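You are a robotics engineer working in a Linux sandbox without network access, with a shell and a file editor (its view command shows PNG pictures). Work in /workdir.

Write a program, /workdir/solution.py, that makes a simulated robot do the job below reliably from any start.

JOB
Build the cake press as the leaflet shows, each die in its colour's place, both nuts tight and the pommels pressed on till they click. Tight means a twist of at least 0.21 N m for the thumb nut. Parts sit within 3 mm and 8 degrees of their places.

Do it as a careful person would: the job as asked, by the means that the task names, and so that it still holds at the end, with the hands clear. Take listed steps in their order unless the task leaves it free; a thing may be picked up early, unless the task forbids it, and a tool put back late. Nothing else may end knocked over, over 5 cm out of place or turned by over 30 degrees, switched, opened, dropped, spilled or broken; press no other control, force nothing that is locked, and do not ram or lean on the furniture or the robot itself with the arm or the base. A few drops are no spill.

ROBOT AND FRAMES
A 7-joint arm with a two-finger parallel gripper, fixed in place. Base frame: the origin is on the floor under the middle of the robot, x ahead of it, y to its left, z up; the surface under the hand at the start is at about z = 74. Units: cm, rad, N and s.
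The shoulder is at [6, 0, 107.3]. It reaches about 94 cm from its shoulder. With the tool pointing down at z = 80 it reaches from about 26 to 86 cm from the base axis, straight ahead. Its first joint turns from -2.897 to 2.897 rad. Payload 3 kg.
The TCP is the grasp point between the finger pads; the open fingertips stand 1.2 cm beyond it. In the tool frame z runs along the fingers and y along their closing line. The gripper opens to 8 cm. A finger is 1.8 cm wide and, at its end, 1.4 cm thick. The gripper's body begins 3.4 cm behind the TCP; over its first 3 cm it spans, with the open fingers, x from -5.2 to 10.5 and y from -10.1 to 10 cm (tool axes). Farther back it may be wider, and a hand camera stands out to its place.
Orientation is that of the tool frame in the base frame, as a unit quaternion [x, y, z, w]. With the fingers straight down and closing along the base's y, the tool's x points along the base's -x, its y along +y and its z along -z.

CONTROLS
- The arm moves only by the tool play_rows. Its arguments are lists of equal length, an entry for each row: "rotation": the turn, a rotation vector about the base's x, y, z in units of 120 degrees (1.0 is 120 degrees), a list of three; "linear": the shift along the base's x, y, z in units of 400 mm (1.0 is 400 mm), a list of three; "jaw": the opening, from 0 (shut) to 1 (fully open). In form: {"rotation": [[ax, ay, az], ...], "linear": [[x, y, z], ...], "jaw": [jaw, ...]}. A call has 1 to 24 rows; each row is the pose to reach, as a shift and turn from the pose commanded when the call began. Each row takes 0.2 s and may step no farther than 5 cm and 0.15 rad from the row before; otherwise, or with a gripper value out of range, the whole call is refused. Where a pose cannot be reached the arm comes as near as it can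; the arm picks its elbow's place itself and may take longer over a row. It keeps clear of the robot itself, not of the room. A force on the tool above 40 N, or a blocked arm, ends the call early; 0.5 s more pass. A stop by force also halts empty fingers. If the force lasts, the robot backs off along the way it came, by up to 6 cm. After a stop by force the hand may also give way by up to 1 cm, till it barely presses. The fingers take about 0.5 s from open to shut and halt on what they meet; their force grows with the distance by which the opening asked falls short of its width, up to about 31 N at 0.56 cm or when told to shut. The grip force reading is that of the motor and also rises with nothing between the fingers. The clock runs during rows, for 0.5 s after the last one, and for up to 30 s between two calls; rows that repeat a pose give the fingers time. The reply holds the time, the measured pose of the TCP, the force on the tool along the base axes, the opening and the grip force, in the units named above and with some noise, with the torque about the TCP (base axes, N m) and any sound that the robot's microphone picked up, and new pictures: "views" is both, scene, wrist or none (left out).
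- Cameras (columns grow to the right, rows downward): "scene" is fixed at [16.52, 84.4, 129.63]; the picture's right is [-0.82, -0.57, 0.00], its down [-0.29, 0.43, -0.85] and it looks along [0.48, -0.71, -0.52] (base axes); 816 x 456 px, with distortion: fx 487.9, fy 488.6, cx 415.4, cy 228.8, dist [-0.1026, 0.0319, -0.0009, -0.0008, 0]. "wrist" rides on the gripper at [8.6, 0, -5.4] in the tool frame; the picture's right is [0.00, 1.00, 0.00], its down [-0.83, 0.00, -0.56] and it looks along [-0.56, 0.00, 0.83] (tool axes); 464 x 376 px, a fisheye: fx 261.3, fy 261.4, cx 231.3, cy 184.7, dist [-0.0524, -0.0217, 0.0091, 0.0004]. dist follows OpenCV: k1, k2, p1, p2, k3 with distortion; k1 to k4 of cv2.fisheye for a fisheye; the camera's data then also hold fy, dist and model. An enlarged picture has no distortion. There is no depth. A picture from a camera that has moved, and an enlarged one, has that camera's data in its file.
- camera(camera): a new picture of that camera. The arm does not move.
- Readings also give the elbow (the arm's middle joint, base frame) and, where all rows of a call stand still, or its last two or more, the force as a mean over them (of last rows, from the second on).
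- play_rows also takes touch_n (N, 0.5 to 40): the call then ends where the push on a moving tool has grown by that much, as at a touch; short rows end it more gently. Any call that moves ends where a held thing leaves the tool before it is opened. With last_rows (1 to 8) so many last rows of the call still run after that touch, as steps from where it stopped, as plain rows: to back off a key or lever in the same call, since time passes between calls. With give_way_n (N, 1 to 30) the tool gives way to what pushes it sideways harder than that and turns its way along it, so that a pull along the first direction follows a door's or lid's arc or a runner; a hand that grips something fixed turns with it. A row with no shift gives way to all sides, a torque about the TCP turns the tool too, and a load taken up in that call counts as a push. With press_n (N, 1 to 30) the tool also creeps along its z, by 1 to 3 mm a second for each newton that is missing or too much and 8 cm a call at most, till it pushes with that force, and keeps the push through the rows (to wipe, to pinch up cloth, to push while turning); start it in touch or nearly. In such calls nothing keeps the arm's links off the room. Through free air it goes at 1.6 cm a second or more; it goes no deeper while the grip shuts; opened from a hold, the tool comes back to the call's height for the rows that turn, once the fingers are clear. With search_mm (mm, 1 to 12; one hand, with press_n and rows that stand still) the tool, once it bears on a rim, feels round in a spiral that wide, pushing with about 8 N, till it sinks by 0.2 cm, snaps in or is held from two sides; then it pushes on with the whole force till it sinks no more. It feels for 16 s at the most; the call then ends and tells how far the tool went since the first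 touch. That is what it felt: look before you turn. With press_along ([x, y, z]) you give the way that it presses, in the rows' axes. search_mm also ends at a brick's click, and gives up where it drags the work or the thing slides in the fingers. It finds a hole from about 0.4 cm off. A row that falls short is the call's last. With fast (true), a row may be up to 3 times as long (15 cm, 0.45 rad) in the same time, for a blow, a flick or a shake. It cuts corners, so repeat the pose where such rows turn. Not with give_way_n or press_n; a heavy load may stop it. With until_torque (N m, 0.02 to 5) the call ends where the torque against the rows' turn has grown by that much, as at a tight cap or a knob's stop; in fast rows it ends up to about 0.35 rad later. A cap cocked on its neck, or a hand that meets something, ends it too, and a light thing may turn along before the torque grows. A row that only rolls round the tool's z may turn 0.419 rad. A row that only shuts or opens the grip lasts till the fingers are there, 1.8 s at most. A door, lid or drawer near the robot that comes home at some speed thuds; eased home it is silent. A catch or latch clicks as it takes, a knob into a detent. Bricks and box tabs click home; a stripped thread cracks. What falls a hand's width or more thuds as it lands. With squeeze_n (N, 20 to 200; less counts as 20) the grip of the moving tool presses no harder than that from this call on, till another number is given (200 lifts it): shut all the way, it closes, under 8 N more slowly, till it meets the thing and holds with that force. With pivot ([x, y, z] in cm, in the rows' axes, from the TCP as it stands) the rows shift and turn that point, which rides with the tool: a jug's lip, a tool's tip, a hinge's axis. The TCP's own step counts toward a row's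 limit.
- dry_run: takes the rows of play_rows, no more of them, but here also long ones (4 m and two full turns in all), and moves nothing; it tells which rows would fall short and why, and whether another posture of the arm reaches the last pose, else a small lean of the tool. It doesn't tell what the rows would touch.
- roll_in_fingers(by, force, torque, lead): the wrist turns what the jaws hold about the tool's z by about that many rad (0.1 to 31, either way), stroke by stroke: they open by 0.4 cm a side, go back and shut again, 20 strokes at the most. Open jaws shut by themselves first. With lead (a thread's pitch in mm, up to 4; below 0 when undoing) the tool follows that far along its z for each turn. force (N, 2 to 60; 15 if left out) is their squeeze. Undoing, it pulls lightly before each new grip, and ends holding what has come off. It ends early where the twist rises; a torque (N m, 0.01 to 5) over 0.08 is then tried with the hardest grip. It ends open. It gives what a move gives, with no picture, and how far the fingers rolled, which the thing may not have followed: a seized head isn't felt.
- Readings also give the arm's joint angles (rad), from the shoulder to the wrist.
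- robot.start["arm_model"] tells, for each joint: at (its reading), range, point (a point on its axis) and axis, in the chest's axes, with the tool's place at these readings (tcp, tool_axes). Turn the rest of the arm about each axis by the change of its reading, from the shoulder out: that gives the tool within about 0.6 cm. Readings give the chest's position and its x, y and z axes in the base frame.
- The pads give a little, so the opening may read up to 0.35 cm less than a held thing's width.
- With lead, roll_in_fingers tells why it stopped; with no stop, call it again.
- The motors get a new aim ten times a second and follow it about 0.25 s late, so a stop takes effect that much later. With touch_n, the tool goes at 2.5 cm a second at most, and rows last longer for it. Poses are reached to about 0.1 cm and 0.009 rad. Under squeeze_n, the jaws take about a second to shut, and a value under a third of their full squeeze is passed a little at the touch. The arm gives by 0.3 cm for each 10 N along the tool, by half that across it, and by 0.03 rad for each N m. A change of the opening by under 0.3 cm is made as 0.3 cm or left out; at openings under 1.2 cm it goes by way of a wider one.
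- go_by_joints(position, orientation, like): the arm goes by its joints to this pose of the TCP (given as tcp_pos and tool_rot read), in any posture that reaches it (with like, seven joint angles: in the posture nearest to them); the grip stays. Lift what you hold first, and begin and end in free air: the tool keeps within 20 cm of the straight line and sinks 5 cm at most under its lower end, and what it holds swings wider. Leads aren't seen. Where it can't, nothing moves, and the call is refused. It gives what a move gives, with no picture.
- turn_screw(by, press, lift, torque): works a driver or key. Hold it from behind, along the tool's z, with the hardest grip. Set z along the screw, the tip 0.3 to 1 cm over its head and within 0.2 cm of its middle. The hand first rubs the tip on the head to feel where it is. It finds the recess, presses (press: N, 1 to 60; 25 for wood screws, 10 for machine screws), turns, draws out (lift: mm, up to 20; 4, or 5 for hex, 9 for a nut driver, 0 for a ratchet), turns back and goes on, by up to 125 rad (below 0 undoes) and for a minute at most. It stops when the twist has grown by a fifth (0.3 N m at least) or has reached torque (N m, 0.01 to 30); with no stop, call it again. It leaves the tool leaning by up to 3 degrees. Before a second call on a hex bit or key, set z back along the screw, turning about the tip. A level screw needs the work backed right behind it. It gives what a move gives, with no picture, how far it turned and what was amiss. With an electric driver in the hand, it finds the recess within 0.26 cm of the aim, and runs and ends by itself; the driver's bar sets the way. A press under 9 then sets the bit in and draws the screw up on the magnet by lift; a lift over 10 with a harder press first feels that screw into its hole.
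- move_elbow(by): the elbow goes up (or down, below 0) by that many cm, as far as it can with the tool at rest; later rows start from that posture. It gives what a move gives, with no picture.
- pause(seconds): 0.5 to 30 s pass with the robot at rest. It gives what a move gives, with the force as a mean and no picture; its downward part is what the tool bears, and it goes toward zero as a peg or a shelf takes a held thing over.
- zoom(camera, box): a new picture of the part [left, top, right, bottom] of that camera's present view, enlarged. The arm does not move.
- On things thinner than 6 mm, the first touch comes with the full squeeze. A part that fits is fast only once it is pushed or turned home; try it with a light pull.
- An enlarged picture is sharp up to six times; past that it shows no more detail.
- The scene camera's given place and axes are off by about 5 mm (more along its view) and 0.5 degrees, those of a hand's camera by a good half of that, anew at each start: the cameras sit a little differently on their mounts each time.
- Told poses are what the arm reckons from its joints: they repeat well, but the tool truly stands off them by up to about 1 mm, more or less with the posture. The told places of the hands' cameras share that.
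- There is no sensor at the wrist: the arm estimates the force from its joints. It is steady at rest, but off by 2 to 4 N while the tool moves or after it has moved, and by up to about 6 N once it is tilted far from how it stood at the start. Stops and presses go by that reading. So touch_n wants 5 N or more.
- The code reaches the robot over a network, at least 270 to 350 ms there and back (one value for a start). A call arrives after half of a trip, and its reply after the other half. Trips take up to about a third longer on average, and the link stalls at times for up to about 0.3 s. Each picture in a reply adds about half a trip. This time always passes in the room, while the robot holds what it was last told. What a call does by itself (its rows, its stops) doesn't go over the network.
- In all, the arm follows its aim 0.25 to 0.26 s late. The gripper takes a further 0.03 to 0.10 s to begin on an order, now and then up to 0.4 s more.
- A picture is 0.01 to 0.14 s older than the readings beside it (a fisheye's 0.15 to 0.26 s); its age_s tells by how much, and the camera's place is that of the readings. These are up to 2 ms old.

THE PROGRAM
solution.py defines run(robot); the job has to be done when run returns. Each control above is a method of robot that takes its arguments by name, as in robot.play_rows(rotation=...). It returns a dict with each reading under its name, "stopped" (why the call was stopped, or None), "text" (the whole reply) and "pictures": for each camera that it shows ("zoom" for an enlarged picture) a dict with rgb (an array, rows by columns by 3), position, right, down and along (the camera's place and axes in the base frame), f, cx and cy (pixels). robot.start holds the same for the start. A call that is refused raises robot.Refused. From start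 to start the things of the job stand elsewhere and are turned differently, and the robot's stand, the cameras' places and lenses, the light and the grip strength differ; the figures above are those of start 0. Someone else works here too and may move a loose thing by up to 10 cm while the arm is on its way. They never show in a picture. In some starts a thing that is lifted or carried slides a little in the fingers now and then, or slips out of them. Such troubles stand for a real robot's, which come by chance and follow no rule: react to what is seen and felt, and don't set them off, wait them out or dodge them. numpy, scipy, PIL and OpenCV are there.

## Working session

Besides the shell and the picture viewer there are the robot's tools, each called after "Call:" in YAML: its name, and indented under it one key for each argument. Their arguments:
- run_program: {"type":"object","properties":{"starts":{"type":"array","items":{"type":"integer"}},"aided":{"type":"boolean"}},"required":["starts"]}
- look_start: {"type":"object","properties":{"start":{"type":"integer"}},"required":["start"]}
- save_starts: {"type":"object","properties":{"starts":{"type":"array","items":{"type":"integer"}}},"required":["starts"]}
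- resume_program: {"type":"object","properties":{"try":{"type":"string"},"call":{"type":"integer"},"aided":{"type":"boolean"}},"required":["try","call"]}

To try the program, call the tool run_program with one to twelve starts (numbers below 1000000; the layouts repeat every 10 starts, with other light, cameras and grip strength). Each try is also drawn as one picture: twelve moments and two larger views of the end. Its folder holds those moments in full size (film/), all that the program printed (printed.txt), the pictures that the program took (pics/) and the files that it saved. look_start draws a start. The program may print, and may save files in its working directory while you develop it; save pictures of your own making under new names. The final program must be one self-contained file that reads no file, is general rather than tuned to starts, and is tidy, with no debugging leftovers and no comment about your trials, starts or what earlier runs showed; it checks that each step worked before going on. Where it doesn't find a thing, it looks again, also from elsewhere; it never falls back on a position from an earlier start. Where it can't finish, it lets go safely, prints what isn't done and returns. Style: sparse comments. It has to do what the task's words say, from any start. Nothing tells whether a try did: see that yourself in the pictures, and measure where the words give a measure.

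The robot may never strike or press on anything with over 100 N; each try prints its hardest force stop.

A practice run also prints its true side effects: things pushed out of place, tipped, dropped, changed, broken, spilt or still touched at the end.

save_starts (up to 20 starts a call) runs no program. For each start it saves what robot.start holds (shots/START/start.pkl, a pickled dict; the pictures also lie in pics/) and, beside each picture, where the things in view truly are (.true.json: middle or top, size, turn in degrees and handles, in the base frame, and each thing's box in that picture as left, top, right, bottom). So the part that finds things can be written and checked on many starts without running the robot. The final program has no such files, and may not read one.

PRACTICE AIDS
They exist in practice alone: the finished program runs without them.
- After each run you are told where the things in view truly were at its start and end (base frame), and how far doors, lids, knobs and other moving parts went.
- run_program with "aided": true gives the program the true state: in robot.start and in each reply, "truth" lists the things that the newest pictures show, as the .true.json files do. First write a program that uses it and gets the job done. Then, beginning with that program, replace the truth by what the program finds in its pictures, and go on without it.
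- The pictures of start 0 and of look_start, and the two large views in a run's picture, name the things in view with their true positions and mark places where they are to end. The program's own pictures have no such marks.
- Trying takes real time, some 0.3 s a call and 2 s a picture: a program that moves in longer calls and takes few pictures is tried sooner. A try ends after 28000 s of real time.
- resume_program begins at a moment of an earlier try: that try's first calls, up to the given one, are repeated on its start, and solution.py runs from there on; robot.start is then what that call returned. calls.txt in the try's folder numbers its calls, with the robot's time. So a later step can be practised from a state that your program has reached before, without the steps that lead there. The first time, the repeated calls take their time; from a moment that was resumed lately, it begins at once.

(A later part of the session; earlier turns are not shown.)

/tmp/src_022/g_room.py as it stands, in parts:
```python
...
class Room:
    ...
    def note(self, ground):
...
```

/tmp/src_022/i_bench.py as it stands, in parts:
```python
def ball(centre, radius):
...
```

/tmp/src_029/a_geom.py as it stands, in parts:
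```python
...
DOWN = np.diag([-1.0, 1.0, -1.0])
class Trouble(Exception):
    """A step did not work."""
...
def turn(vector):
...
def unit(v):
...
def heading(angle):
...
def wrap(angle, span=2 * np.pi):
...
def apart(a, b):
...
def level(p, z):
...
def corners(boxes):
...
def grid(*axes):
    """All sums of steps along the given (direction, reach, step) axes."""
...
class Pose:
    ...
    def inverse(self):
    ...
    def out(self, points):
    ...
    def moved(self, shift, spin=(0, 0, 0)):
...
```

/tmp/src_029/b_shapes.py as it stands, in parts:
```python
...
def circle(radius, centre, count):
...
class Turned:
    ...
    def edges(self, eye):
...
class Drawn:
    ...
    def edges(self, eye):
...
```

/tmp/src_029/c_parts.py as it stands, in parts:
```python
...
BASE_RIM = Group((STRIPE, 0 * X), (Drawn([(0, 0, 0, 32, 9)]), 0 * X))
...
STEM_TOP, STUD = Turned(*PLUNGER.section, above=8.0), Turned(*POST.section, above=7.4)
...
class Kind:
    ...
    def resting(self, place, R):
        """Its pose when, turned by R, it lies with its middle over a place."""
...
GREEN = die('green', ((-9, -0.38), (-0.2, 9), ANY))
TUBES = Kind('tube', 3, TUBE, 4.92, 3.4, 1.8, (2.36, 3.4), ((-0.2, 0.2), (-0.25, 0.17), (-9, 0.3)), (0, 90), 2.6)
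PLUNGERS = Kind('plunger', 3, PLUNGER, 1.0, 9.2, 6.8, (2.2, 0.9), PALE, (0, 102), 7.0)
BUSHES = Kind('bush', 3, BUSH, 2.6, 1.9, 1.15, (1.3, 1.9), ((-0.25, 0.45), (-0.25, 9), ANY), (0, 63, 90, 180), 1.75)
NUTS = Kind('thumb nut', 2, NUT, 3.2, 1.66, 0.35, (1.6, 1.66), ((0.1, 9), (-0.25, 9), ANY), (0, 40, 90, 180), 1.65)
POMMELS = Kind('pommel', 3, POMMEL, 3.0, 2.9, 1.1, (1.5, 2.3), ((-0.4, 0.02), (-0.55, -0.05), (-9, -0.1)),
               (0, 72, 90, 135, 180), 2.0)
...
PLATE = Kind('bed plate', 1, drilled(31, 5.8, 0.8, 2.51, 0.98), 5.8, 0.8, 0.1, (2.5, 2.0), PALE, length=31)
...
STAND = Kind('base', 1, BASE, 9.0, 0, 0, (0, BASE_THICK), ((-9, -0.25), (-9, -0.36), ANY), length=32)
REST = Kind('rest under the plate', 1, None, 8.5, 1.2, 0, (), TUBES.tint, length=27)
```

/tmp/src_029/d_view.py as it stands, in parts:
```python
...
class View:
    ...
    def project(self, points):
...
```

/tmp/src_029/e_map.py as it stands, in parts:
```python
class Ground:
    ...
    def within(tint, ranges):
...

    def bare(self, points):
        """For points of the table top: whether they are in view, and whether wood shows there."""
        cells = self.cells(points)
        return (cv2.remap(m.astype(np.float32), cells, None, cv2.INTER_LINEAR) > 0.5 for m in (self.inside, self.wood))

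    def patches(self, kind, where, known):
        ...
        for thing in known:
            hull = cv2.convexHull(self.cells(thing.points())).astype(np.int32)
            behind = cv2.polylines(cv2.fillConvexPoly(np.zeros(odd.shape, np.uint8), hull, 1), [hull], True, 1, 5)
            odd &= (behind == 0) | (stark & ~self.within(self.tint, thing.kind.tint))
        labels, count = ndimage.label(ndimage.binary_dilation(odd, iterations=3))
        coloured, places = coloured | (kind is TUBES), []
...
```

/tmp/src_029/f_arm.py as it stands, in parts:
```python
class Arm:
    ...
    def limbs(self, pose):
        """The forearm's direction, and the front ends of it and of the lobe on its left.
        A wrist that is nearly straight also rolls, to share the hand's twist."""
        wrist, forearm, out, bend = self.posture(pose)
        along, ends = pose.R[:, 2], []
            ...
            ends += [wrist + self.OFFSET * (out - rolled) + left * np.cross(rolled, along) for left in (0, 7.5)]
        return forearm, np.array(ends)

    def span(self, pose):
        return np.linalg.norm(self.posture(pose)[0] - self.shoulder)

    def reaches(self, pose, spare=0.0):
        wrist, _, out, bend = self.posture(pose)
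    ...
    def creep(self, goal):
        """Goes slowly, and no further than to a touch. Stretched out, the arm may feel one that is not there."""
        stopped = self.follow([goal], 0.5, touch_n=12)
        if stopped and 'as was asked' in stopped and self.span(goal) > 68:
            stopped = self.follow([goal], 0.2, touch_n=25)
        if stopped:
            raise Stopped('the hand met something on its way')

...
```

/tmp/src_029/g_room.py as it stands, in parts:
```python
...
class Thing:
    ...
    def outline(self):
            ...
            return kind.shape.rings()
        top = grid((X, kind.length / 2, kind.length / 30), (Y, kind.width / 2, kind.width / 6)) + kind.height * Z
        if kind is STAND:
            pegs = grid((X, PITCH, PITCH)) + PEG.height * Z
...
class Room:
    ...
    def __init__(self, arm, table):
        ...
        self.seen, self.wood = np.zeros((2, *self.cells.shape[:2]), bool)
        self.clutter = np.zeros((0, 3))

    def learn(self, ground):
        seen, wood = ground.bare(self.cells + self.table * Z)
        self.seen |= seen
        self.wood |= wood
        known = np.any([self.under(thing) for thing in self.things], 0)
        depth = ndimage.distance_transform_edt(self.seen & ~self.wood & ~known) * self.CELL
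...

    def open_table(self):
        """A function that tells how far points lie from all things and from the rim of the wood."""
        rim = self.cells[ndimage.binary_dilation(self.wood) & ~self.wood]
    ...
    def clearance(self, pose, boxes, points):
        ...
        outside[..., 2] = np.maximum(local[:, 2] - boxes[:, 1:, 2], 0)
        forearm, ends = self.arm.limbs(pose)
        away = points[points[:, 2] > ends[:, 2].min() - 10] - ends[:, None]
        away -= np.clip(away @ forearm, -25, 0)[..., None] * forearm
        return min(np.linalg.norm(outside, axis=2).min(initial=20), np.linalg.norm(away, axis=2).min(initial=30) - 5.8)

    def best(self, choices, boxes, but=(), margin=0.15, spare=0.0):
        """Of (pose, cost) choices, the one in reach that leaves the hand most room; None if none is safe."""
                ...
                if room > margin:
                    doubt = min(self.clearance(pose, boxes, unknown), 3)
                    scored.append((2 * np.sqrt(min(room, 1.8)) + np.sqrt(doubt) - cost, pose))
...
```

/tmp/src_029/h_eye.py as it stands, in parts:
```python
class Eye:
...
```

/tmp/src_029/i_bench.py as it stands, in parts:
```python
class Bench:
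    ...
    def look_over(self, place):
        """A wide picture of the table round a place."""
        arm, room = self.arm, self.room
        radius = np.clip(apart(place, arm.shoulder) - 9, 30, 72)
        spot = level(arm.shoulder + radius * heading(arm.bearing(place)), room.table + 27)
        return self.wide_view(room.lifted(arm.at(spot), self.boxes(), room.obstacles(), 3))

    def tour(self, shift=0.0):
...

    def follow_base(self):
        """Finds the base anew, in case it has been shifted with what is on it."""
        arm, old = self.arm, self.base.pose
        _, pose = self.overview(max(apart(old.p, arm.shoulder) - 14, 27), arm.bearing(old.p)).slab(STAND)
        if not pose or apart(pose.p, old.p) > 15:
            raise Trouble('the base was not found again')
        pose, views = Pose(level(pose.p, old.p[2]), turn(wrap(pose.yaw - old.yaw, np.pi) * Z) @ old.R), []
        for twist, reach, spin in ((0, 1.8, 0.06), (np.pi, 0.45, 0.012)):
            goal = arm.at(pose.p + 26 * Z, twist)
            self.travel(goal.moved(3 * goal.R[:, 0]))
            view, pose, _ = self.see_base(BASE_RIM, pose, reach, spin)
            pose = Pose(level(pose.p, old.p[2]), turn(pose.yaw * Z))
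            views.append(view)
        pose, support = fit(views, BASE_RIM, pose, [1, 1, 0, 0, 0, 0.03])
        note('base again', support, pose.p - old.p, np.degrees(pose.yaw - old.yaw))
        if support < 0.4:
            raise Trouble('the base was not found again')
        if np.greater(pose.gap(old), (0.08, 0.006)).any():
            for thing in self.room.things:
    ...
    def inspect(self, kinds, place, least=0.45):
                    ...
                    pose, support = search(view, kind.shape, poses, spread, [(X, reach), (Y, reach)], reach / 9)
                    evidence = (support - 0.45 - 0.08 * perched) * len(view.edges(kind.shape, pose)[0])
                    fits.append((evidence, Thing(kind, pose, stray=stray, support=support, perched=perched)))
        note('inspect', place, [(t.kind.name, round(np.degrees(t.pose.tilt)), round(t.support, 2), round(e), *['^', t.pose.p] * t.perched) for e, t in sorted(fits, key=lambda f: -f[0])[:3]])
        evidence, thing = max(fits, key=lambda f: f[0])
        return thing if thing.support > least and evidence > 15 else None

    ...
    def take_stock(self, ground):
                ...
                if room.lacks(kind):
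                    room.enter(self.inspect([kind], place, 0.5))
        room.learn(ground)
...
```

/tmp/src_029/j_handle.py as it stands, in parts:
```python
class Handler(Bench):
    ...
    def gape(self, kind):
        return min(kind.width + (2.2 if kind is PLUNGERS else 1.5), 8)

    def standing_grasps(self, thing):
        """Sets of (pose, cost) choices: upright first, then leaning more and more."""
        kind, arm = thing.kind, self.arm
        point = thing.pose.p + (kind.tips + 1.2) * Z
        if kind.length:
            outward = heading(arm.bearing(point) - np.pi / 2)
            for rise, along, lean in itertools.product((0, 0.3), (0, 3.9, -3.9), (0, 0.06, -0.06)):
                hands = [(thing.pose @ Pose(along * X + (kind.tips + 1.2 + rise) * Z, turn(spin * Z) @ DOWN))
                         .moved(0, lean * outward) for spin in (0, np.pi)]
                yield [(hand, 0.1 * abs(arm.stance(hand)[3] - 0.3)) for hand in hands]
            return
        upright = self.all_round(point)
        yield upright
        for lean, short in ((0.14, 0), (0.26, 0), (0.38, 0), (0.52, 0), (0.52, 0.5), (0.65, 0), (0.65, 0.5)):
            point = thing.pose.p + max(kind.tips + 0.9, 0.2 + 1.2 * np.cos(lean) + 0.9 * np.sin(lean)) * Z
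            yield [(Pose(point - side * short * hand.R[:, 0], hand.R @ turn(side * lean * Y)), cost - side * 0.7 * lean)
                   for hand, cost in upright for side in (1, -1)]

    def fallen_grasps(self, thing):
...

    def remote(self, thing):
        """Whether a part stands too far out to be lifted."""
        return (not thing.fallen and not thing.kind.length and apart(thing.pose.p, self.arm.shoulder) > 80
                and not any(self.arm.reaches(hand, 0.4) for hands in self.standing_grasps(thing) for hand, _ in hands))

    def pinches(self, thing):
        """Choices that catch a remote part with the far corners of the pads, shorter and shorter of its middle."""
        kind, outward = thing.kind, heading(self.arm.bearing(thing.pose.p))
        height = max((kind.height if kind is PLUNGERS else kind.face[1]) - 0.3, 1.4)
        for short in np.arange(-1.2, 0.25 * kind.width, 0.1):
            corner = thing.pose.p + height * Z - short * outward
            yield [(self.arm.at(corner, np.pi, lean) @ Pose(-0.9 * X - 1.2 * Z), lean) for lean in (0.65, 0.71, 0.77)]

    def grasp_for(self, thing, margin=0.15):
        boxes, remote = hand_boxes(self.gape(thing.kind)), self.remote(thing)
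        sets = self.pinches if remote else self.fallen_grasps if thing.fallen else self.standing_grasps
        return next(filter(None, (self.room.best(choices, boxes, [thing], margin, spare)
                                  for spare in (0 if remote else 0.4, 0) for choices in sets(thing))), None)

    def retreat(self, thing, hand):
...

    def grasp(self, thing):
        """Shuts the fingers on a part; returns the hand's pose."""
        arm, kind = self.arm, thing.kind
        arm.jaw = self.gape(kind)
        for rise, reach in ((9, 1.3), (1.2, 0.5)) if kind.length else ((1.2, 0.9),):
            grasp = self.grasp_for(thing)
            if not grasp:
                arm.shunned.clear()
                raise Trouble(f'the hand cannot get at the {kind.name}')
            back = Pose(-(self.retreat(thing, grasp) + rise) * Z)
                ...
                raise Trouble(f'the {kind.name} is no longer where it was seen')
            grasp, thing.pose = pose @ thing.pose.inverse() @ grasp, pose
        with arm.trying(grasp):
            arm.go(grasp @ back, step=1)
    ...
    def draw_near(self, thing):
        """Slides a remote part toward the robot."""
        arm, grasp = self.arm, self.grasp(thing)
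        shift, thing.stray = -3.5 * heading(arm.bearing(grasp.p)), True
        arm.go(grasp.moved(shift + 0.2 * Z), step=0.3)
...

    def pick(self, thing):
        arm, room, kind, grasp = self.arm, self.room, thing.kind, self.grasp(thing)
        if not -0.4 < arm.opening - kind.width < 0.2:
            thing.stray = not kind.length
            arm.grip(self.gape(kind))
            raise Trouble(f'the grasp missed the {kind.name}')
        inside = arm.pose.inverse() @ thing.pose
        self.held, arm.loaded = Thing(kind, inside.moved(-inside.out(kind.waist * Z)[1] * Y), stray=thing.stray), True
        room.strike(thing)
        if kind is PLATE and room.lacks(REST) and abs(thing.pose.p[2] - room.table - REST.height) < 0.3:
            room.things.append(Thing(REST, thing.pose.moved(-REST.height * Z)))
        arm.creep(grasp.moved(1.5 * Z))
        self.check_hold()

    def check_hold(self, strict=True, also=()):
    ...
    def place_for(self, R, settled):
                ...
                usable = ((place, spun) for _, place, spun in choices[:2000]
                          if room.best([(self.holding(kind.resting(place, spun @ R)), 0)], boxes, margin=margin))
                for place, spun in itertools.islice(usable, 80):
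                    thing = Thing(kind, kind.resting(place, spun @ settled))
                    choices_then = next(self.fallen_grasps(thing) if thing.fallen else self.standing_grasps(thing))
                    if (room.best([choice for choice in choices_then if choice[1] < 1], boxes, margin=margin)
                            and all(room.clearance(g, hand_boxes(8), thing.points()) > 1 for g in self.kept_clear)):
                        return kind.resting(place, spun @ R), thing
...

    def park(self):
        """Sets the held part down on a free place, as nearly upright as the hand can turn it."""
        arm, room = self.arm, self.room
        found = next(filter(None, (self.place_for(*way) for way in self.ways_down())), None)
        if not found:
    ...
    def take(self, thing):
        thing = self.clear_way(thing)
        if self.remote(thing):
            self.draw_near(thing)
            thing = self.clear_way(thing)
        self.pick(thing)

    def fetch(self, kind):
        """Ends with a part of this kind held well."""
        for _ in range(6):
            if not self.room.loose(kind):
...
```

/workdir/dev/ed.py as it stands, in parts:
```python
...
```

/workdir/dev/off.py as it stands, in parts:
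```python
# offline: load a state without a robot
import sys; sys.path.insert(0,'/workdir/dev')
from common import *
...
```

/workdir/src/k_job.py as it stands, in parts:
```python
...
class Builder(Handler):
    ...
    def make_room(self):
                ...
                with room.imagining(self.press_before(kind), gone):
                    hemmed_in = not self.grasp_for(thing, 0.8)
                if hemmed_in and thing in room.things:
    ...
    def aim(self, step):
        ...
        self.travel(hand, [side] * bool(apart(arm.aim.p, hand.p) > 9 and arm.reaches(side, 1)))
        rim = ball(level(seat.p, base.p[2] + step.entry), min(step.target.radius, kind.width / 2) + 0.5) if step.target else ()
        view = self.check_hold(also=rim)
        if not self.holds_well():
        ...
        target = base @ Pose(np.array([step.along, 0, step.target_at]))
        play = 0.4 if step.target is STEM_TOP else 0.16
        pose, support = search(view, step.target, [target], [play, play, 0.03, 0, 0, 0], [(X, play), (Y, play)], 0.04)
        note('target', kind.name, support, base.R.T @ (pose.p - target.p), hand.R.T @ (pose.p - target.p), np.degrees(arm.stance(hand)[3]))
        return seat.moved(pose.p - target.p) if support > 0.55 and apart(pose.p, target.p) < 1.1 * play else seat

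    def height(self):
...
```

View /tmp/m0.png

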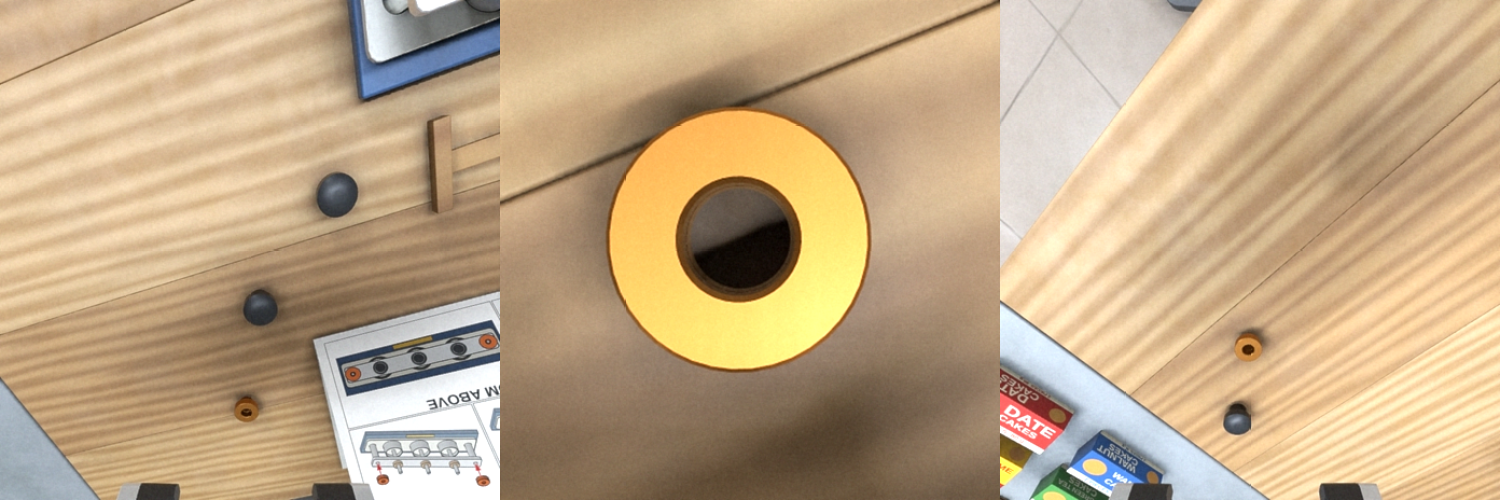

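```bash
cd /workdir && cat > /tmp/e.py <<'E'
import sys; sys.path.insert(0,'/workdir/dev')
from ed import edit
edit('src/c_parts.py',
("REST = Kind('rest under the plate', 1, None, 8.5, 1.2, 0, (), TUBES.tint, length=27)",
 "REST = Kind('rest under the plate', 1, None, 6.8, 1.2, 0, (), TUBES.tint, length=24)"))

edit('src/f_arm.py',
("""        \"\"\"The forearm's direction, and the front ends of it and of the lobe on its left.
        A wrist that is nearly straight also rolls, to share the hand's twist.\"\"\"
""","""        \"\"\"The forearm's direction, the front ends of it and of the lobe on its left, and their thickness.
        A wrist that is nearly straight rolls to share the hand's twist; the elbow swings to share a sideways lean.\"\"\"
"""),
("        return forearm, np.array(ends)\n", "        return forearm, np.array(ends), 5.8 + 7 * abs(along @ heading(self.bearing(pose.p) + np.pi / 2))\n"),
("""    def span(self, pose):
        return np.linalg.norm(self.posture(pose)[0] - self.shoulder)

""",""),
("""        \"\"\"Goes slowly, and no further than to a touch. Stretched out, the arm may feel one that is not there.\"\"\"
        stopped = self.follow([goal], 0.5, touch_n=12)
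        if stopped and 'as was asked' in stopped and self.span(goal) > 68:
            stopped = self.follow([goal], 0.2, touch_n=25)
        if stopped:
""","""        \"\"\"Goes slowly, and no further than to a touch.\"\"\"
        if self.follow([goal], 0.5, touch_n=12):
"""))

edit('src/e_map.py',
("""    def bare(self, points):
        \"\"\"For points of the table top: whether they are in view, and whether wood shows there.\"\"\"
        cells = self.cells(points)
        return (cv2.remap(m.astype(np.float32), cells, None, cv2.INTER_LINEAR) > 0.5 for m in (self.inside, self.wood))
""","""    def at(self, points, layer):
        return cv2.remap(layer.astype(np.float32), self.cells(points), None, cv2.INTER_LINEAR)

    def behind(self, thing):
        hull = cv2.convexHull(self.cells(thing.points())).astype(np.int32)
        mask = cv2.fillConvexPoly(np.zeros(self.wood.shape, np.uint8), hull, 1)
        return cv2.polylines(mask, [hull], True, 1, 5) > 0

    def strangeness(self, known):
        \"\"\"A function that tells how deep points show inside the outline of something unknown.\"\"\"
        familiar = np.any([self.wood, *map(self.behind, known)], 0)
        depth = ndimage.distance_transform_edt(~ndimage.binary_opening(familiar, iterations=3)) * self.CELL
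        return lambda points: float(self.at(points[None], np.minimum(depth, 10) * self.inside).max())
"""),
("""            hull = cv2.convexHull(self.cells(thing.points())).astype(np.int32)
            behind = cv2.polylines(cv2.fillConvexPoly(np.zeros(odd.shape, np.uint8), hull, 1), [hull], True, 1, 5)
            odd &= (behind == 0) | (stark & ~self.within(self.tint, thing.kind.tint))
""","""            odd &= ~self.behind(thing) | (stark & ~self.within(self.tint, thing.kind.tint))
"""))

edit('src/g_room.py',
("""        top = grid((X, kind.length / 2, kind.length / 30), (Y, kind.width / 2, kind.width / 6)) + kind.height * Z
""","""        if kind is REST:
            battens = grid((X, 0.7, 0.7), (Y, 3.3, 0.55)) + kind.height * Z
            return np.vstack([battens - 11.25 * X, battens + 11.25 * X, grid((X, 10, 1), (Y, 0.8, 0.8)) + 0.3 * Z])
        top = grid((X, kind.length / 2, kind.length / 30), (Y, kind.width / 2, kind.width / 6)) + kind.height * Z
"""),
("""        self.clutter = np.zeros((0, 3))

    def learn(self, ground):
        seen, wood = ground.bare(self.cells + self.table * Z)
        self.seen |= seen
        self.wood |= wood
""","""        self.clutter, self.strangeness = np.zeros((0, 3)), lambda points: 0.0

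    def learn(self, ground):
        self.seen |= ground.at(self.cells + self.table * Z, ground.inside) > 0.5
        self.wood |= ground.at(self.cells + self.table * Z, ground.wood) > 0.5
        self.strangeness = ground.strangeness(self.things)
"""),
("""    def open_table(self):
""","""    def sight_gap(self, eye, place):
        \"\"\"By how much the line of sight to a place on the table clears the press.\"\"\"
        points = self.obstacles([t for t in self.things if not t.fitted and t.kind is not STAND], False) - place
        way = unit(eye - place)
        return np.linalg.norm(np.cross(points[points[:, 2] > 3], way), axis=1).min()

    def open_table(self):
"""),
("""        forearm, ends = self.arm.limbs(pose)
        away = points[points[:, 2] > ends[:, 2].min() - 10] - ends[:, None]
""","""        forearm, ends, thick = self.arm.limbs(pose)
        away = points[points[:, 2] > ends[:, 2].min() - thick - 4] - ends[:, None]
"""),
("""        return min(np.linalg.norm(outside, axis=2).min(initial=20), np.linalg.norm(away, axis=2).min(initial=30) - 5.8)
""","""        return min(np.linalg.norm(outside, axis=2).min(initial=20),
                   np.linalg.norm(away, axis=2).min(initial=40) - thick)
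"""),
("doubt = min(self.clearance(pose, boxes, unknown), 3)", "doubt = np.clip(self.clearance(pose, boxes, unknown), 0, 3)"))

edit('src/i_bench.py',
("""        \"\"\"A wide picture of the table round a place.\"\"\"
        arm, room = self.arm, self.room
        radius = np.clip(apart(place, arm.shoulder) - 9, 30, 72)
        spot = level(arm.shoulder + radius * heading(arm.bearing(place)), room.table + 27)
        return self.wide_view(room.lifted(arm.at(spot), self.boxes(), room.obstacles(), 3))
""","""        \"\"\"A wide picture of the table round a place, from a side on which the press does not hide it.\"\"\"
        arm, room, place, hands = self.arm, self.room, level(place, self.room.table), []
        for twist in (0, np.pi / 2, -np.pi / 2, np.pi):
            spot = place + 9 * arm.at(place, twist).R[:, 0]
            radius = np.clip(apart(spot, arm.shoulder), 30, 72)
            spot = level(arm.shoulder + radius * heading(arm.bearing(spot)), room.table + 27)
            hands.append(room.lifted(arm.at(spot, twist), self.boxes(), room.obstacles(), 3))
        return self.wide_view(max(hands, key=lambda hand: min(room.sight_gap(hand.out(self.eye.in_tool.p), place), 2.5)))
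"""),
("""        arm, old = self.arm, self.base.pose
        _, pose = self.overview(max(apart(old.p, arm.shoulder) - 14, 27), arm.bearing(old.p)).slab(STAND)
        if not pose or apart(pose.p, old.p) > 15:
            raise Trouble('the base was not found again')
        pose, views = Pose(level(pose.p, old.p[2]), turn(wrap(pose.yaw - old.yaw, np.pi) * Z) @ old.R), []
        for twist, reach, spin in ((0, 1.8, 0.06), (np.pi, 0.45, 0.012)):
            goal = arm.at(pose.p + 26 * Z, twist)
            self.travel(goal.moved(3 * goal.R[:, 0]))
            view, pose, _ = self.see_base(BASE_RIM, pose, reach, spin)
            pose = Pose(level(pose.p, old.p[2]), turn(pose.yaw * Z))
            views.append(view)
        pose, support = fit(views, BASE_RIM, pose, [1, 1, 0, 0, 0, 0.03])
        note('base again', support, pose.p - old.p, np.degrees(pose.yaw - old.yaw))
        if support < 0.4:
            raise Trouble('the base was not found again')
""","""        arm, old = self.arm, self.base.pose
        pose = self.measure_base(old, 0.45, 0.012)
        if not pose:
            _, guess = self.overview(apart(old.p, arm.shoulder) - 4, arm.bearing(old.p)).slab(STAND)
            if guess and apart(guess.p, old.p) < 15:
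                spin = wrap(guess.yaw - old.yaw, np.pi)
                pose = self.measure_base(old.moved(level(guess.p - old.p, 0), spin * Z), 1.8, 0.06)
        if not pose:
            raise Trouble('the base was not found again')
        note('base again', pose.p - old.p, np.degrees(pose.yaw - old.yaw))
"""),
("""    def follow_base(self):
""","""    def measure_base(self, pose, reach, spin):
        \"\"\"The base's pose near a guess, from a picture of each of its sides; None if it is not there.\"\"\"
        height, views = pose.p[2], []
        for twist, leeway in ((0, (reach, spin)), (np.pi, (0.45, 0.012))):
            goal = self.arm.at(pose.p + 26 * Z, twist)
            self.travel(goal.moved(3 * goal.R[:, 0]))
            view, pose, _ = self.see_base(BASE_RIM, pose, *leeway)
            pose = Pose(level(pose.p, height), turn(pose.yaw * Z))
            views.append(view)
        pose, support = fit(views, BASE_RIM, pose, [1, 1, 0, 0, 0, 0.03])
        note('base support', support)
        return pose if support > 0.45 else None

    def follow_base(self):
"""),
("""                    evidence = (support - 0.45 - 0.08 * perched) * len(view.edges(kind.shape, pose)[0])
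""","""                    doubt = 0.55 if perched else 1 if self.base.covers(pose.p, -0.5) else 0.45
                    evidence = (support - doubt) * len(view.edges(kind.shape, pose)[0])
"""),
("        return thing if thing.support > least and evidence > 15 else None", "        return thing if thing.support > max(least, 0.65 * thing.perched) and evidence > 15 else None"),
("room.enter(self.inspect([kind], place, 0.5))", "room.enter(self.inspect([kind], place, 0.55))"))

edit('src/j_handle.py',
("""        return min(kind.width + (2.2 if kind is PLUNGERS else 1.5), 8)

    def standing_grasps(self, thing):
        \"\"\"Sets of (pose, cost) choices: upright first, then leaning more and more.\"\"\"
        kind, arm = thing.kind, self.arm
        point = thing.pose.p + (kind.tips + 1.2) * Z
        if kind.length:
            outward = heading(arm.bearing(point) - np.pi / 2)
            for rise, along, lean in itertools.product((0, 0.3), (0, 3.9, -3.9), (0, 0.06, -0.06)):
                hands = [(thing.pose @ Pose(along * X + (kind.tips + 1.2 + rise) * Z, turn(spin * Z) @ DOWN))
                         .moved(0, lean * outward) for spin in (0, np.pi)]
                yield [(hand, 0.1 * abs(arm.stance(hand)[3] - 0.3)) for hand in hands]
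            return
        upright = self.all_round(point)
        yield upright
        for lean, short in ((0.14, 0), (0.26, 0), (0.38, 0), (0.52, 0), (0.52, 0.5), (0.65, 0), (0.65, 0.5)):
            point = thing.pose.p + max(kind.tips + 0.9, 0.2 + 1.2 * np.cos(lean) + 0.9 * np.sin(lean)) * Z
            yield [(Pose(point - side * short * hand.R[:, 0], hand.R @ turn(side * lean * Y)), cost - side * 0.7 * lean)
                   for hand, cost in upright for side in (1, -1)]
""","""        return kind.width + {PLUNGERS: 3.2, TUBES: 2.0}.get(kind, 1.5)

    # Each of these gives sets of (pose, cost) choices, the better sets first.

    def grasps(self, thing):
        \"\"\"Choices that hold a part in line with the fingers.\"\"\"
        if thing.kind.length:
            return self.grasps_across(thing)
        return self.fallen_grasps(thing) if thing.fallen else self.grasps_round(thing.pose.p, thing.kind.tips)

    def grasps_across(self, thing):
        arm, tips = self.arm, thing.kind.tips
        outward = heading(arm.bearing(thing.pose.p) - np.pi / 2)
        for rise, along, lean in itertools.product((0, 0.3), (0, 3.9, -3.9), (0, 0.06, -0.06)):
            hands = [(thing.pose @ Pose(along * X + (tips + 1.2 + rise) * Z, turn(spin * Z) @ DOWN))
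                     .moved(0, lean * outward) for spin in (0, np.pi)]
            yield [(hand, 0.1 * abs(arm.stance(hand)[3] - 0.3)) for hand in hands]

    def grasps_round(self, foot, tips):
        upright = self.all_round(foot + (tips + 1.2) * Z)
        yield upright
        for lean, short in ((0.14, 0), (0.26, 0), (0.38, 0), (0.48, 0), (0.48, 0.5), (0.65, 0), (0.65, 0.5)):
            point = foot + max(tips + 0.9, 0.2 + 1.2 * np.cos(lean) + 0.9 * np.sin(lean)) * Z
            yield [(Pose(point - side * short * hand.R[:, 0], hand.R @ turn(side * lean * Y)), cost - side * 0.7 * lean)
                   for hand, cost in upright for side in (1, -1)]
"""),
("""    def remote(self, thing):
        \"\"\"Whether a part stands too far out to be lifted.\"\"\"
        return (not thing.fallen and not thing.kind.length and apart(thing.pose.p, self.arm.shoulder) > 80
                and not any(self.arm.reaches(hand, 0.4) for hands in self.standing_grasps(thing) for hand, _ in hands))

    def pinches(self, thing):
        \"\"\"Choices that catch a remote part with the far corners of the pads, shorter and shorter of its middle.\"\"\"
        kind, outward = thing.kind, heading(self.arm.bearing(thing.pose.p))
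        height = max((kind.height if kind is PLUNGERS else kind.face[1]) - 0.3, 1.4)
        for short in np.arange(-1.2, 0.25 * kind.width, 0.1):
            corner = thing.pose.p + height * Z - short * outward
            yield [(self.arm.at(corner, np.pi, lean) @ Pose(-0.9 * X - 1.2 * Z), lean) for lean in (0.65, 0.71, 0.77)]

    def grasp_for(self, thing, margin=0.15):
        boxes, remote = hand_boxes(self.gape(thing.kind)), self.remote(thing)
        sets = self.pinches if remote else self.fallen_grasps if thing.fallen else self.standing_grasps
        return next(filter(None, (self.room.best(choices, boxes, [thing], margin, spare)
                                  for spare in (0 if remote else 0.4, 0) for choices in sets(thing))), None)
""","""    def rough_grasps(self, thing):
        \"\"\"Choices that take a fallen part askew or endways; a plunger by its stem or by the rim of its foot.\"\"\"
        kind, axis, floor = thing.kind, thing.pose.R[:, 2], thing.points()[:, 2].min()
        holds = [(kind.height / 2, max(thing.middle[2] - floor - 1.2, 0.35))] * 2
        holds = ((4.0, 0.35), (0.45, 3.0)) if kind is PLUNGERS else holds
        for sets in zip(*(self.grasps_round(level(thing.pose.out(at * Z), floor), tips) for at, tips in holds)):
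            yield [(hand, cost + abs(self.skew(thing, hand))) for endways, choices in enumerate(sets)
                   for hand, cost in choices if (abs(hand.R[:, 1] @ axis) > 0.7) == endways]

    def pinches(self, thing):
        \"\"\"Choices that catch a far part with the corners of the pads, shorter and shorter of its middle.\"\"\"
        kind, outward = thing.kind, heading(self.arm.bearing(thing.middle))
        height = thing.middle[2] - self.room.table if thing.fallen else max(kind.face[1], kind.tips + 0.9) - 0.3
        for short in np.arange(-1.2, 0.25 * kind.width, 0.1):
            corner = level(thing.middle, self.room.table + max(height, 1.4)) - short * outward
            yield [(self.arm.at(corner, np.pi, lean) @ Pose(-0.9 * X - 1.2 * Z), lean) for lean in (0.65, 0.71, 0.77)]

    def skew(self, thing, hand):
        \"\"\"By how much the shutting fingers will turn a fallen part.\"\"\"
        x, y, _ = thing.pose.R[:, 2]
        return wrap(hand.yaw - np.arctan2(y, x), np.pi / 2) * (np.hypot(x, y) > 0.3)

    def grasp_for(self, thing, way=None, margin=0.15):
        room, boxes = self.room, hand_boxes(self.gape(thing.kind))
        bulk = corners(boxes[4:7])
        for spare in (0,) if way == self.pinches else (0.4, 0):
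            for choices in (way or self.grasps)(thing):
                choices = [(hand, cost + 0.5 * room.strangeness(hand.out(bulk))) for hand, cost in choices]
                grasp = room.best(choices, boxes, [thing], margin, spare)
                if grasp:
                    return grasp
        return None
"""),
("""    def grasp(self, thing):
        \"\"\"Shuts the fingers on a part; returns the hand's pose.\"\"\"
""","""    def grasp(self, thing, way=None):
        \"\"\"Shuts the fingers on a part; returns the hand's pose.\"\"\"
"""),
("""            grasp = self.grasp_for(thing)
            if not grasp:
                arm.shunned.clear()
""","""            grasp = self.grasp_for(thing, way)
            if not grasp:
                arm.shunned.clear()
"""),
("""            grasp, thing.pose = pose @ thing.pose.inverse() @ grasp, pose
""","""            moved = pose @ thing.pose.inverse() @ grasp
            grasp, thing.pose = Pose(moved.p, grasp.R if way else moved.R), pose
"""),
("""        \"\"\"Slides a remote part toward the robot.\"\"\"
        arm, grasp = self.arm, self.grasp(thing)
""","""        \"\"\"Slides a part that is too far out to be lifted toward the robot.\"\"\"
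        arm, grasp = self.arm, self.grasp(thing, self.pinches)
"""),
("""    def pick(self, thing):
        arm, room, kind, grasp = self.arm, self.room, thing.kind, self.grasp(thing)
        if not -0.4 < arm.opening - kind.width < 0.2:
            thing.stray = not kind.length
            arm.grip(self.gape(kind))
            raise Trouble(f'the grasp missed the {kind.name}')
        inside = arm.pose.inverse() @ thing.pose
        self.held, arm.loaded = Thing(kind, inside.moved(-inside.out(kind.waist * Z)[1] * Y), stray=thing.stray), True
        room.strike(thing)
        if kind is PLATE and room.lacks(REST) and abs(thing.pose.p[2] - room.table - REST.height) < 0.3:
            room.things.append(Thing(REST, thing.pose.moved(-REST.height * Z)))
        arm.creep(grasp.moved(1.5 * Z))
        self.check_hold()
""","""    def lift(self, thing, inside, caught):
        arm, room, kind = self.arm, self.room, thing.kind
        if not caught:
            thing.stray = not kind.length
            arm.grip(self.gape(kind))
            raise Trouble(f'the grasp missed the {kind.name}')
        self.held, arm.loaded = Thing(kind, inside, stray=thing.stray), True
        room.strike(thing)
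        if kind is PLATE and room.lacks(REST) and abs(thing.pose.p[2] - room.table - REST.height) < 0.3:
            room.things.append(Thing(REST, thing.pose.moved(-REST.height * Z)))
        arm.creep(arm.aim.moved(1.5 * Z))

    def pick(self, thing):
        arm, kind = self.arm, thing.kind
        self.grasp(thing)
        inside = arm.pose.inverse() @ thing.pose
        self.lift(thing, inside.moved(-inside.out(kind.waist * Z)[1] * Y), -0.4 < arm.opening - kind.width < 0.2)
        self.check_hold()

    def move_out(self, thing):
        \"\"\"Takes a fallen part anyhow, and lays it where the hand can take it well.\"\"\"
        hand = self.grasp(thing, self.rough_grasps)
        inside = hand.moved(0, -self.skew(thing, hand) * Z).inverse() @ thing.pose
        self.lift(thing, inside, self.arm.opening > 0.4)
        return self.park([((hand @ inside).R,) * 2])
"""),
("""                          if room.best([(self.holding(kind.resting(place, spun @ R)), 0)], boxes, margin=margin))
""","""                          if room.best([(self.holding(kind.resting(place, spun @ R)), 0)], boxes, (), margin, 2 * margin))
"""),
("""                    choices_then = next(self.fallen_grasps(thing) if thing.fallen else self.standing_grasps(thing))
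                    if (room.best([choice for choice in choices_then if choice[1] < 1], boxes, margin=margin)
""","""                    if (room.best([choice for choice in next(self.grasps(thing)) if choice[1] < 1], boxes, (), margin)
"""),
("""    def park(self):
""","""    def park(self, ways=None):
"""),
("for way in self.ways_down())), None)", "for way in ways or self.ways_down())), None)"),
("""        thing = self.clear_way(thing)
        if self.remote(thing):
            self.draw_near(thing)
            thing = self.clear_way(thing)
        self.pick(thing)
""","""        thing = self.clear_way(thing)
        if not self.grasp_for(thing) and not thing.kind.length:
            if thing.fallen and self.grasp_for(thing, self.rough_grasps):
                thing = self.move_out(thing)
            elif apart(thing.middle, self.arm.shoulder) > 82:
                self.draw_near(thing)
            thing = self.clear_way(thing)
        self.pick(thing)
"""))
edit('src/k_job.py',
("hemmed_in = not self.grasp_for(thing, 0.8)", "hemmed_in = not self.grasp_for(thing, margin=0.8)"),
("""        play = 0.4 if step.target is STEM_TOP else 0.16
        pose, support = search(view, step.target, [target], [play, play, 0.03, 0, 0, 0], [(X, play), (Y, play)], 0.04)
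        note('target', kind.name, support, base.R.T @ (pose.p - target.p), hand.R.T @ (pose.p - target.p), np.degrees(arm.stance(hand)[3]))
        return seat.moved(pose.p - target.p) if support > 0.55 and apart(pose.p, target.p) < 1.1 * play else seat
""","""        for play in (0.4, 0.9) if step.target is STEM_TOP else (0.16,):
            pose, support = search(view, step.target, [target], [play, play, 0.03, 0, 0, 0], [(X, play), (Y, play)], 0.04)
            note('target', kind.name, support, base.R.T @ (pose.p - target.p), hand.R.T @ (pose.p - target.p), np.degrees(arm.stance(hand)[3]))
            if support > 0.55 and apart(pose.p, target.p) < 1.1 * play:
                return seat.moved(pose.p - target.p)
        return seat
"""),
("""        rim = ball(level(seat.p, base.p[2] + step.entry), min(step.target.radius, kind.width / 2) + 0.5) if step.target else ()
""","""        rim = ball(level(seat.p, base.p[2] + step.entry), min(kind.width / 2 + 0.5, 3)) if step.target else ()
"""))
E
python /tmp/e.py && grep -n "standing_grasps\|remote\|\.bare\|\.span" src/*.py dev/*.py; cat dev/state.py
```

```text
dev/det2.py:12:        a,b=g.bare(P); seen|=a; wood|=b

_KINDS = {k.name: k for k in (*ROUND, PLATE, BAR, STAND, REST)}
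def _dump(b, name):
    import pickle
    th = lambda t: (t.kind.name, t.pose.p, t.pose.R, t.fitted, t.stray, t.support, t.perched)
    pickle.dump(dict(mount=(b.eye.mount.p, b.eye.mount.R), axes=b.eye.axes, lens=(b.eye.lens, b.eye.distortion, b.eye.size), table=b.room.table, things=[th(t) for t in b.room.things],
        held=th(b.held) if b.held else None, seen=b.room.seen, wood=b.room.wood, clutter=b.room.clutter, aim=(b.arm.aim.p, b.arm.aim.R), jaw=b.arm.jaw, shoulder=b.arm.shoulder, left=len(b.steps)), open(name, 'wb'))
    return name
def _load(robot, name, cls):
    import pickle
    d = pickle.load(open(name, 'rb')); th = lambda t: Thing(_KINDS[t[0]], Pose(t[1], t[2]), *t[3:])
    b = cls.__new__(cls); a = b.arm = Arm.__new__(Arm); e = b.eye = Eye.__new__(Eye)
    a.robot, a.reading, a.jaw, a.aim, a.shoulder = robot, robot.start, d['jaw'], Pose(*d['aim']), d['shoulder']
    a.loaded, a.sounds, a.shunned = bool(d['held']), '', []
    if 'tcp_pos' not in a.reading: a.reading = robot.pause(seconds=0.5)
    if a.aim.gap(a.pose)[0] > 0.5: note('DIVERGED', a.aim.p, a.pose.p); a.aim = a.pose
    e.arm, e.axes, e.mount = a, d['axes'], Pose(*d['mount']); e.lens, e.distortion, e.size = d['lens']
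    r = b.room = Room(a, d['table']); r.things = [th(t) for t in d['things']]; r.seen, r.wood, r.clutter = d['seen'], d['wood'], d['clutter']
    b.base = [t for t in r.things if t.kind is STAND][0]; b.held = th(d['held']) if d['held'] else None
    b.kept_clear = []
    b.surveyed, b.mislaid, b.doubt_base, b.steps = True, None, False, leaflet()[19 - d.get('left', 19):]
    return b
```

```bash
cd /workdir && python - <<'E'
import sys; sys.path.insert(0,'/workdir/dev')
from ed import edit
edit('src/k_job.py',("min(kind.width / 2 + 0.5, 3))","min(step.target.radius, kind.width / 2) + 0.5)"))
E
nproc; cat > dev/cover.py <<'E'
exec(open('/workdir/dev/off.py').read())
import time, multiprocessing as mp, collections
from PIL import Image
RUNS=['029_start27','029_start29','028_start22','028_start23']
STAGE={GREEN:3,TUBES:6,PLUNGERS:9,BUSHES:13,NUTS:15,POMMELS:18}
KINDS=list(STAGE)
def job(a):
    seed,ki=a; kind=KINDS[ki]; rng=np.random.default_rng(seed*10+ki)
    b=load(f'/workdir/runs/{RUNS[seed%4]}/state{STAGE[kind]:02d}.pkl'); room=b.room
    room.things=[t for t in room.things if t.fitted or t.kind in (STAND,REST)]
    obst=room.obstacles(unknown=False); tree=cKDTree(obst); out=[]
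    while len(out)<12:
        tilt=rng.choice({GREEN:[0,180],TUBES:[0,90,90],PLUNGERS:[0,102,102],BUSHES:[0,63,63,180],NUTS:[0,40,180],POMMELS:[0,72,72,180]}[kind])
        loc=np.array([rng.uniform(-26,26),rng.choice([-1,1])*rng.uniform(0,18),0])
        p=level(b.base.pose.out(loc),room.table)
        t=Thing(kind,kind.resting(p,turn(rng.uniform(0,6.3)*Z)@turn(np.radians(tilt)*Y)),stray=True); P=t.points()
        if b.base.covers(P[P[:,2]<room.table+2.4],0).any() or tree.query(P)[0].min()<0.35: continue
        t0=time.time()
        r='ok' if b.grasp_for(t) else 'rough' if t.fallen and b.grasp_for(t,b.rough_grasps) else 'pinch' if apart(p,b.arm.shoulder)>82 and b.grasp_for(t,b.pinches) else 'NONE'
        far=np.sign(apart(p,b.arm.shoulder)-apart(b.base.pose.out([loc[0],0,0]),b.arm.shoulder))
        ax=b.base.pose.R.T@t.pose.R[:,2]
        out.append((kind.name,tilt,r,round(loc[0],1),round(abs(loc[1])*far,1),round(apart(p,b.arm.shoulder),1),round(np.degrees(np.arctan2(ax[1]*np.sign(loc[1])*far,ax[0]))),seed%4,round(time.time()-t0,1)))
    return out
if __name__=='__main__':
    with mp.Pool() as pool: res=sum(pool.map(job,[(s,k) for s in range(int(sys.argv[1])) for k in range(6)]),[])
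    c=collections.Counter((r[0],r[1],r[2]) for r in res)
    for k in sorted({k[:2] for k in c}): print(k,{w:c[k+(w,)] for w in ('ok','rough','pinch','NONE') if c[k+(w,)]})
    for r in sorted(res):
        if r[2]=='NONE': print(r)
    print('time',np.mean([r[-1] for r in res]),max(r[-1] for r in res))
E
time OMP_NUM_THREADS=1 OPENBLAS_NUM_THREADS=1 python dev/cover.py 8
```

```text
2
('bush', 0) {'ok': 27, 'NONE': 1}
('bush', 63) {'ok': 36, 'rough': 9, 'NONE': 1}
('bush', 180) {'ok': 21, 'NONE': 1}
('green die', 0) {'ok': 47}
('green die', 180) {'ok': 49}
('plunger', 0) {'ok': 33}
('plunger', 102) {'ok': 44, 'rough': 19}
('pommel', 0) {'ok': 21, 'NONE': 2}
('pommel', 72) {'ok': 31, 'rough': 16, 'NONE': 1}
('pommel', 180) {'ok': 23, 'rough': 2}
('thumb nut', 0) {'ok': 21}
('thumb nut', 40) {'ok': 29, 'rough': 9}
('thumb nut', 180) {'ok': 37}
('tube', 0) {'ok': 30}
('tube', 90) {'ok': 60, 'rough': 6}
('bush', 0, 'NONE', 8.4, -5.9, 51.1, 0, 1, 1.7)
('bush', 63, 'NONE', -6.5, -6.0, 53.2, -151, 2, 1.8)
('bush', 180, 'NONE', 11.4, -6.0, 51.4, 67, 1, 2.4)
('pommel', 0, 'NONE', 0.4, 9.1, 71.1, 0, 0, 2.1)
('pommel', 0, 'NONE', 0.9, -6.7, 50.3, 0, 2, 1.7)
('pommel', 72, 'NONE', 5.6, -6.6, 50.3, -133, 1, 1.8)
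time 0.15711805555555555 2.4
real	0m49.418s
user	1m34.390s
sys	0m0.442s
```

```bash
cd /workdir && python - <<'E'
import sys; sys.path.insert(0,'/workdir/dev')
from ed import edit
edit('src/e_map.py',("""        depth = ndimage.distance_transform_edt(~ndimage.binary_opening(familiar, iterations=3)) * self.CELL
        return lambda points: float(self.at(points[None], np.minimum(depth, 10) * self.inside).max())
""","""        depth = ndimage.distance_transform_edt(~ndimage.binary_opening(familiar, iterations=3)) * self.CELL
        depth = (np.minimum(depth, 10) * self.inside).astype(np.float32)
        return lambda points: float(self.at(points[None], depth).max())
"""),("layer.astype(np.float32), self.cells","np.asarray(layer, np.float32), self.cells"))
edit('src/j_handle.py',("for lean, short in ((0.14, 0), (0.26, 0), (0.38, 0), (0.48, 0), (0.48, 0.5), (0.65, 0), (0.65, 0.5)):",
 "for short, lean in itertools.product((0, 0.5), (0.14, 0.26, 0.38, 0.48, 0.65)):"))
E
cat > /tmp/t5.py <<'E'
exec(open('/workdir/dev/pics.py').read())
import time
ims=[]
for run,st,n,kind,p in (('runs/029_start21',6,245,TUBES,(88.9,17.26)),('runs/027_start19',12,349,BUSHES,(90.7,-26.3))):
    get,d=views(run); b=load(f'{run}/state{st:02d}.pkl'); room=b.room
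    room.things=[t for t in room.things if not (t.kind is kind and apart(t.pose.p,p)<11 and not t.fitted)]
    t=Thing(kind,Pose(level(p,room.table))); room.things.append(t)
    g=b.grasp_for(t); print('without',np.degrees(b.arm.stance(g)[3:]))
    v=get(n); G=Ground(v,room.table); t0=time.time(); room.learn(G); print(time.time()-t0); t0=time.time()
    g2=b.grasp_for(t); print('with',np.degrees(b.arm.stance(g2)[3:]),time.time()-t0)
    bulk=corners(hand_boxes(b.gape(kind))[4:7]); print(room.strangeness(g.out(bulk)),room.strangeness(g2.out(bulk)))
    im=np.clip(v.rgb*1.2,0,255).astype(np.uint8)
    for h,c in ((g,(255,0,0)),(g2,(0,0,255))):
        for u in v.project(h.out(bulk)): cv2.circle(im,tuple(u.astype(int)),4,c,-1)
    ims.append(im)
montage(ims,'/tmp/m0.png',2,size=600)
E
python /tmp/t5.py; python /tmp/far.py 2>&1 | head -3
```

```text
without [150.    -6.81 -20.68]
0.1950678825378418
with [150.    -6.81 -20.68] 0.12166738510131836
6.536298751831055 6.536298751831055
without [180.   -11.04 -35.57]
0.19283699989318848
with [180.   -11.04 -35.57] 0.5470921993255615
5.538750171661377 5.538750171661377
red die ['84.0:22/140/0.75', '85.5:22/175/0.64', '87.0:37/155/0.37'] ['87.5:37/165/0.32', '88.0:37/165/0.32', '88.5:37/165/0.37']
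tube ['84.0:15/10/0.81', '85.5:22/165/0.67', '87.0:37/150/0.42'] ['88.0:37/170/0.32', '88.5:37/170/0.32', '89.0:37/170/0.38']
plunger ['84.0:15/150/0.90', '85.5:22/150/0.77', '87.0:28/155/0.65', '88.5:37/155/0.45'] ['89.0:37/165/0.40', '89.5:37/165/0.41', '90.0:37/165/0.46']
```

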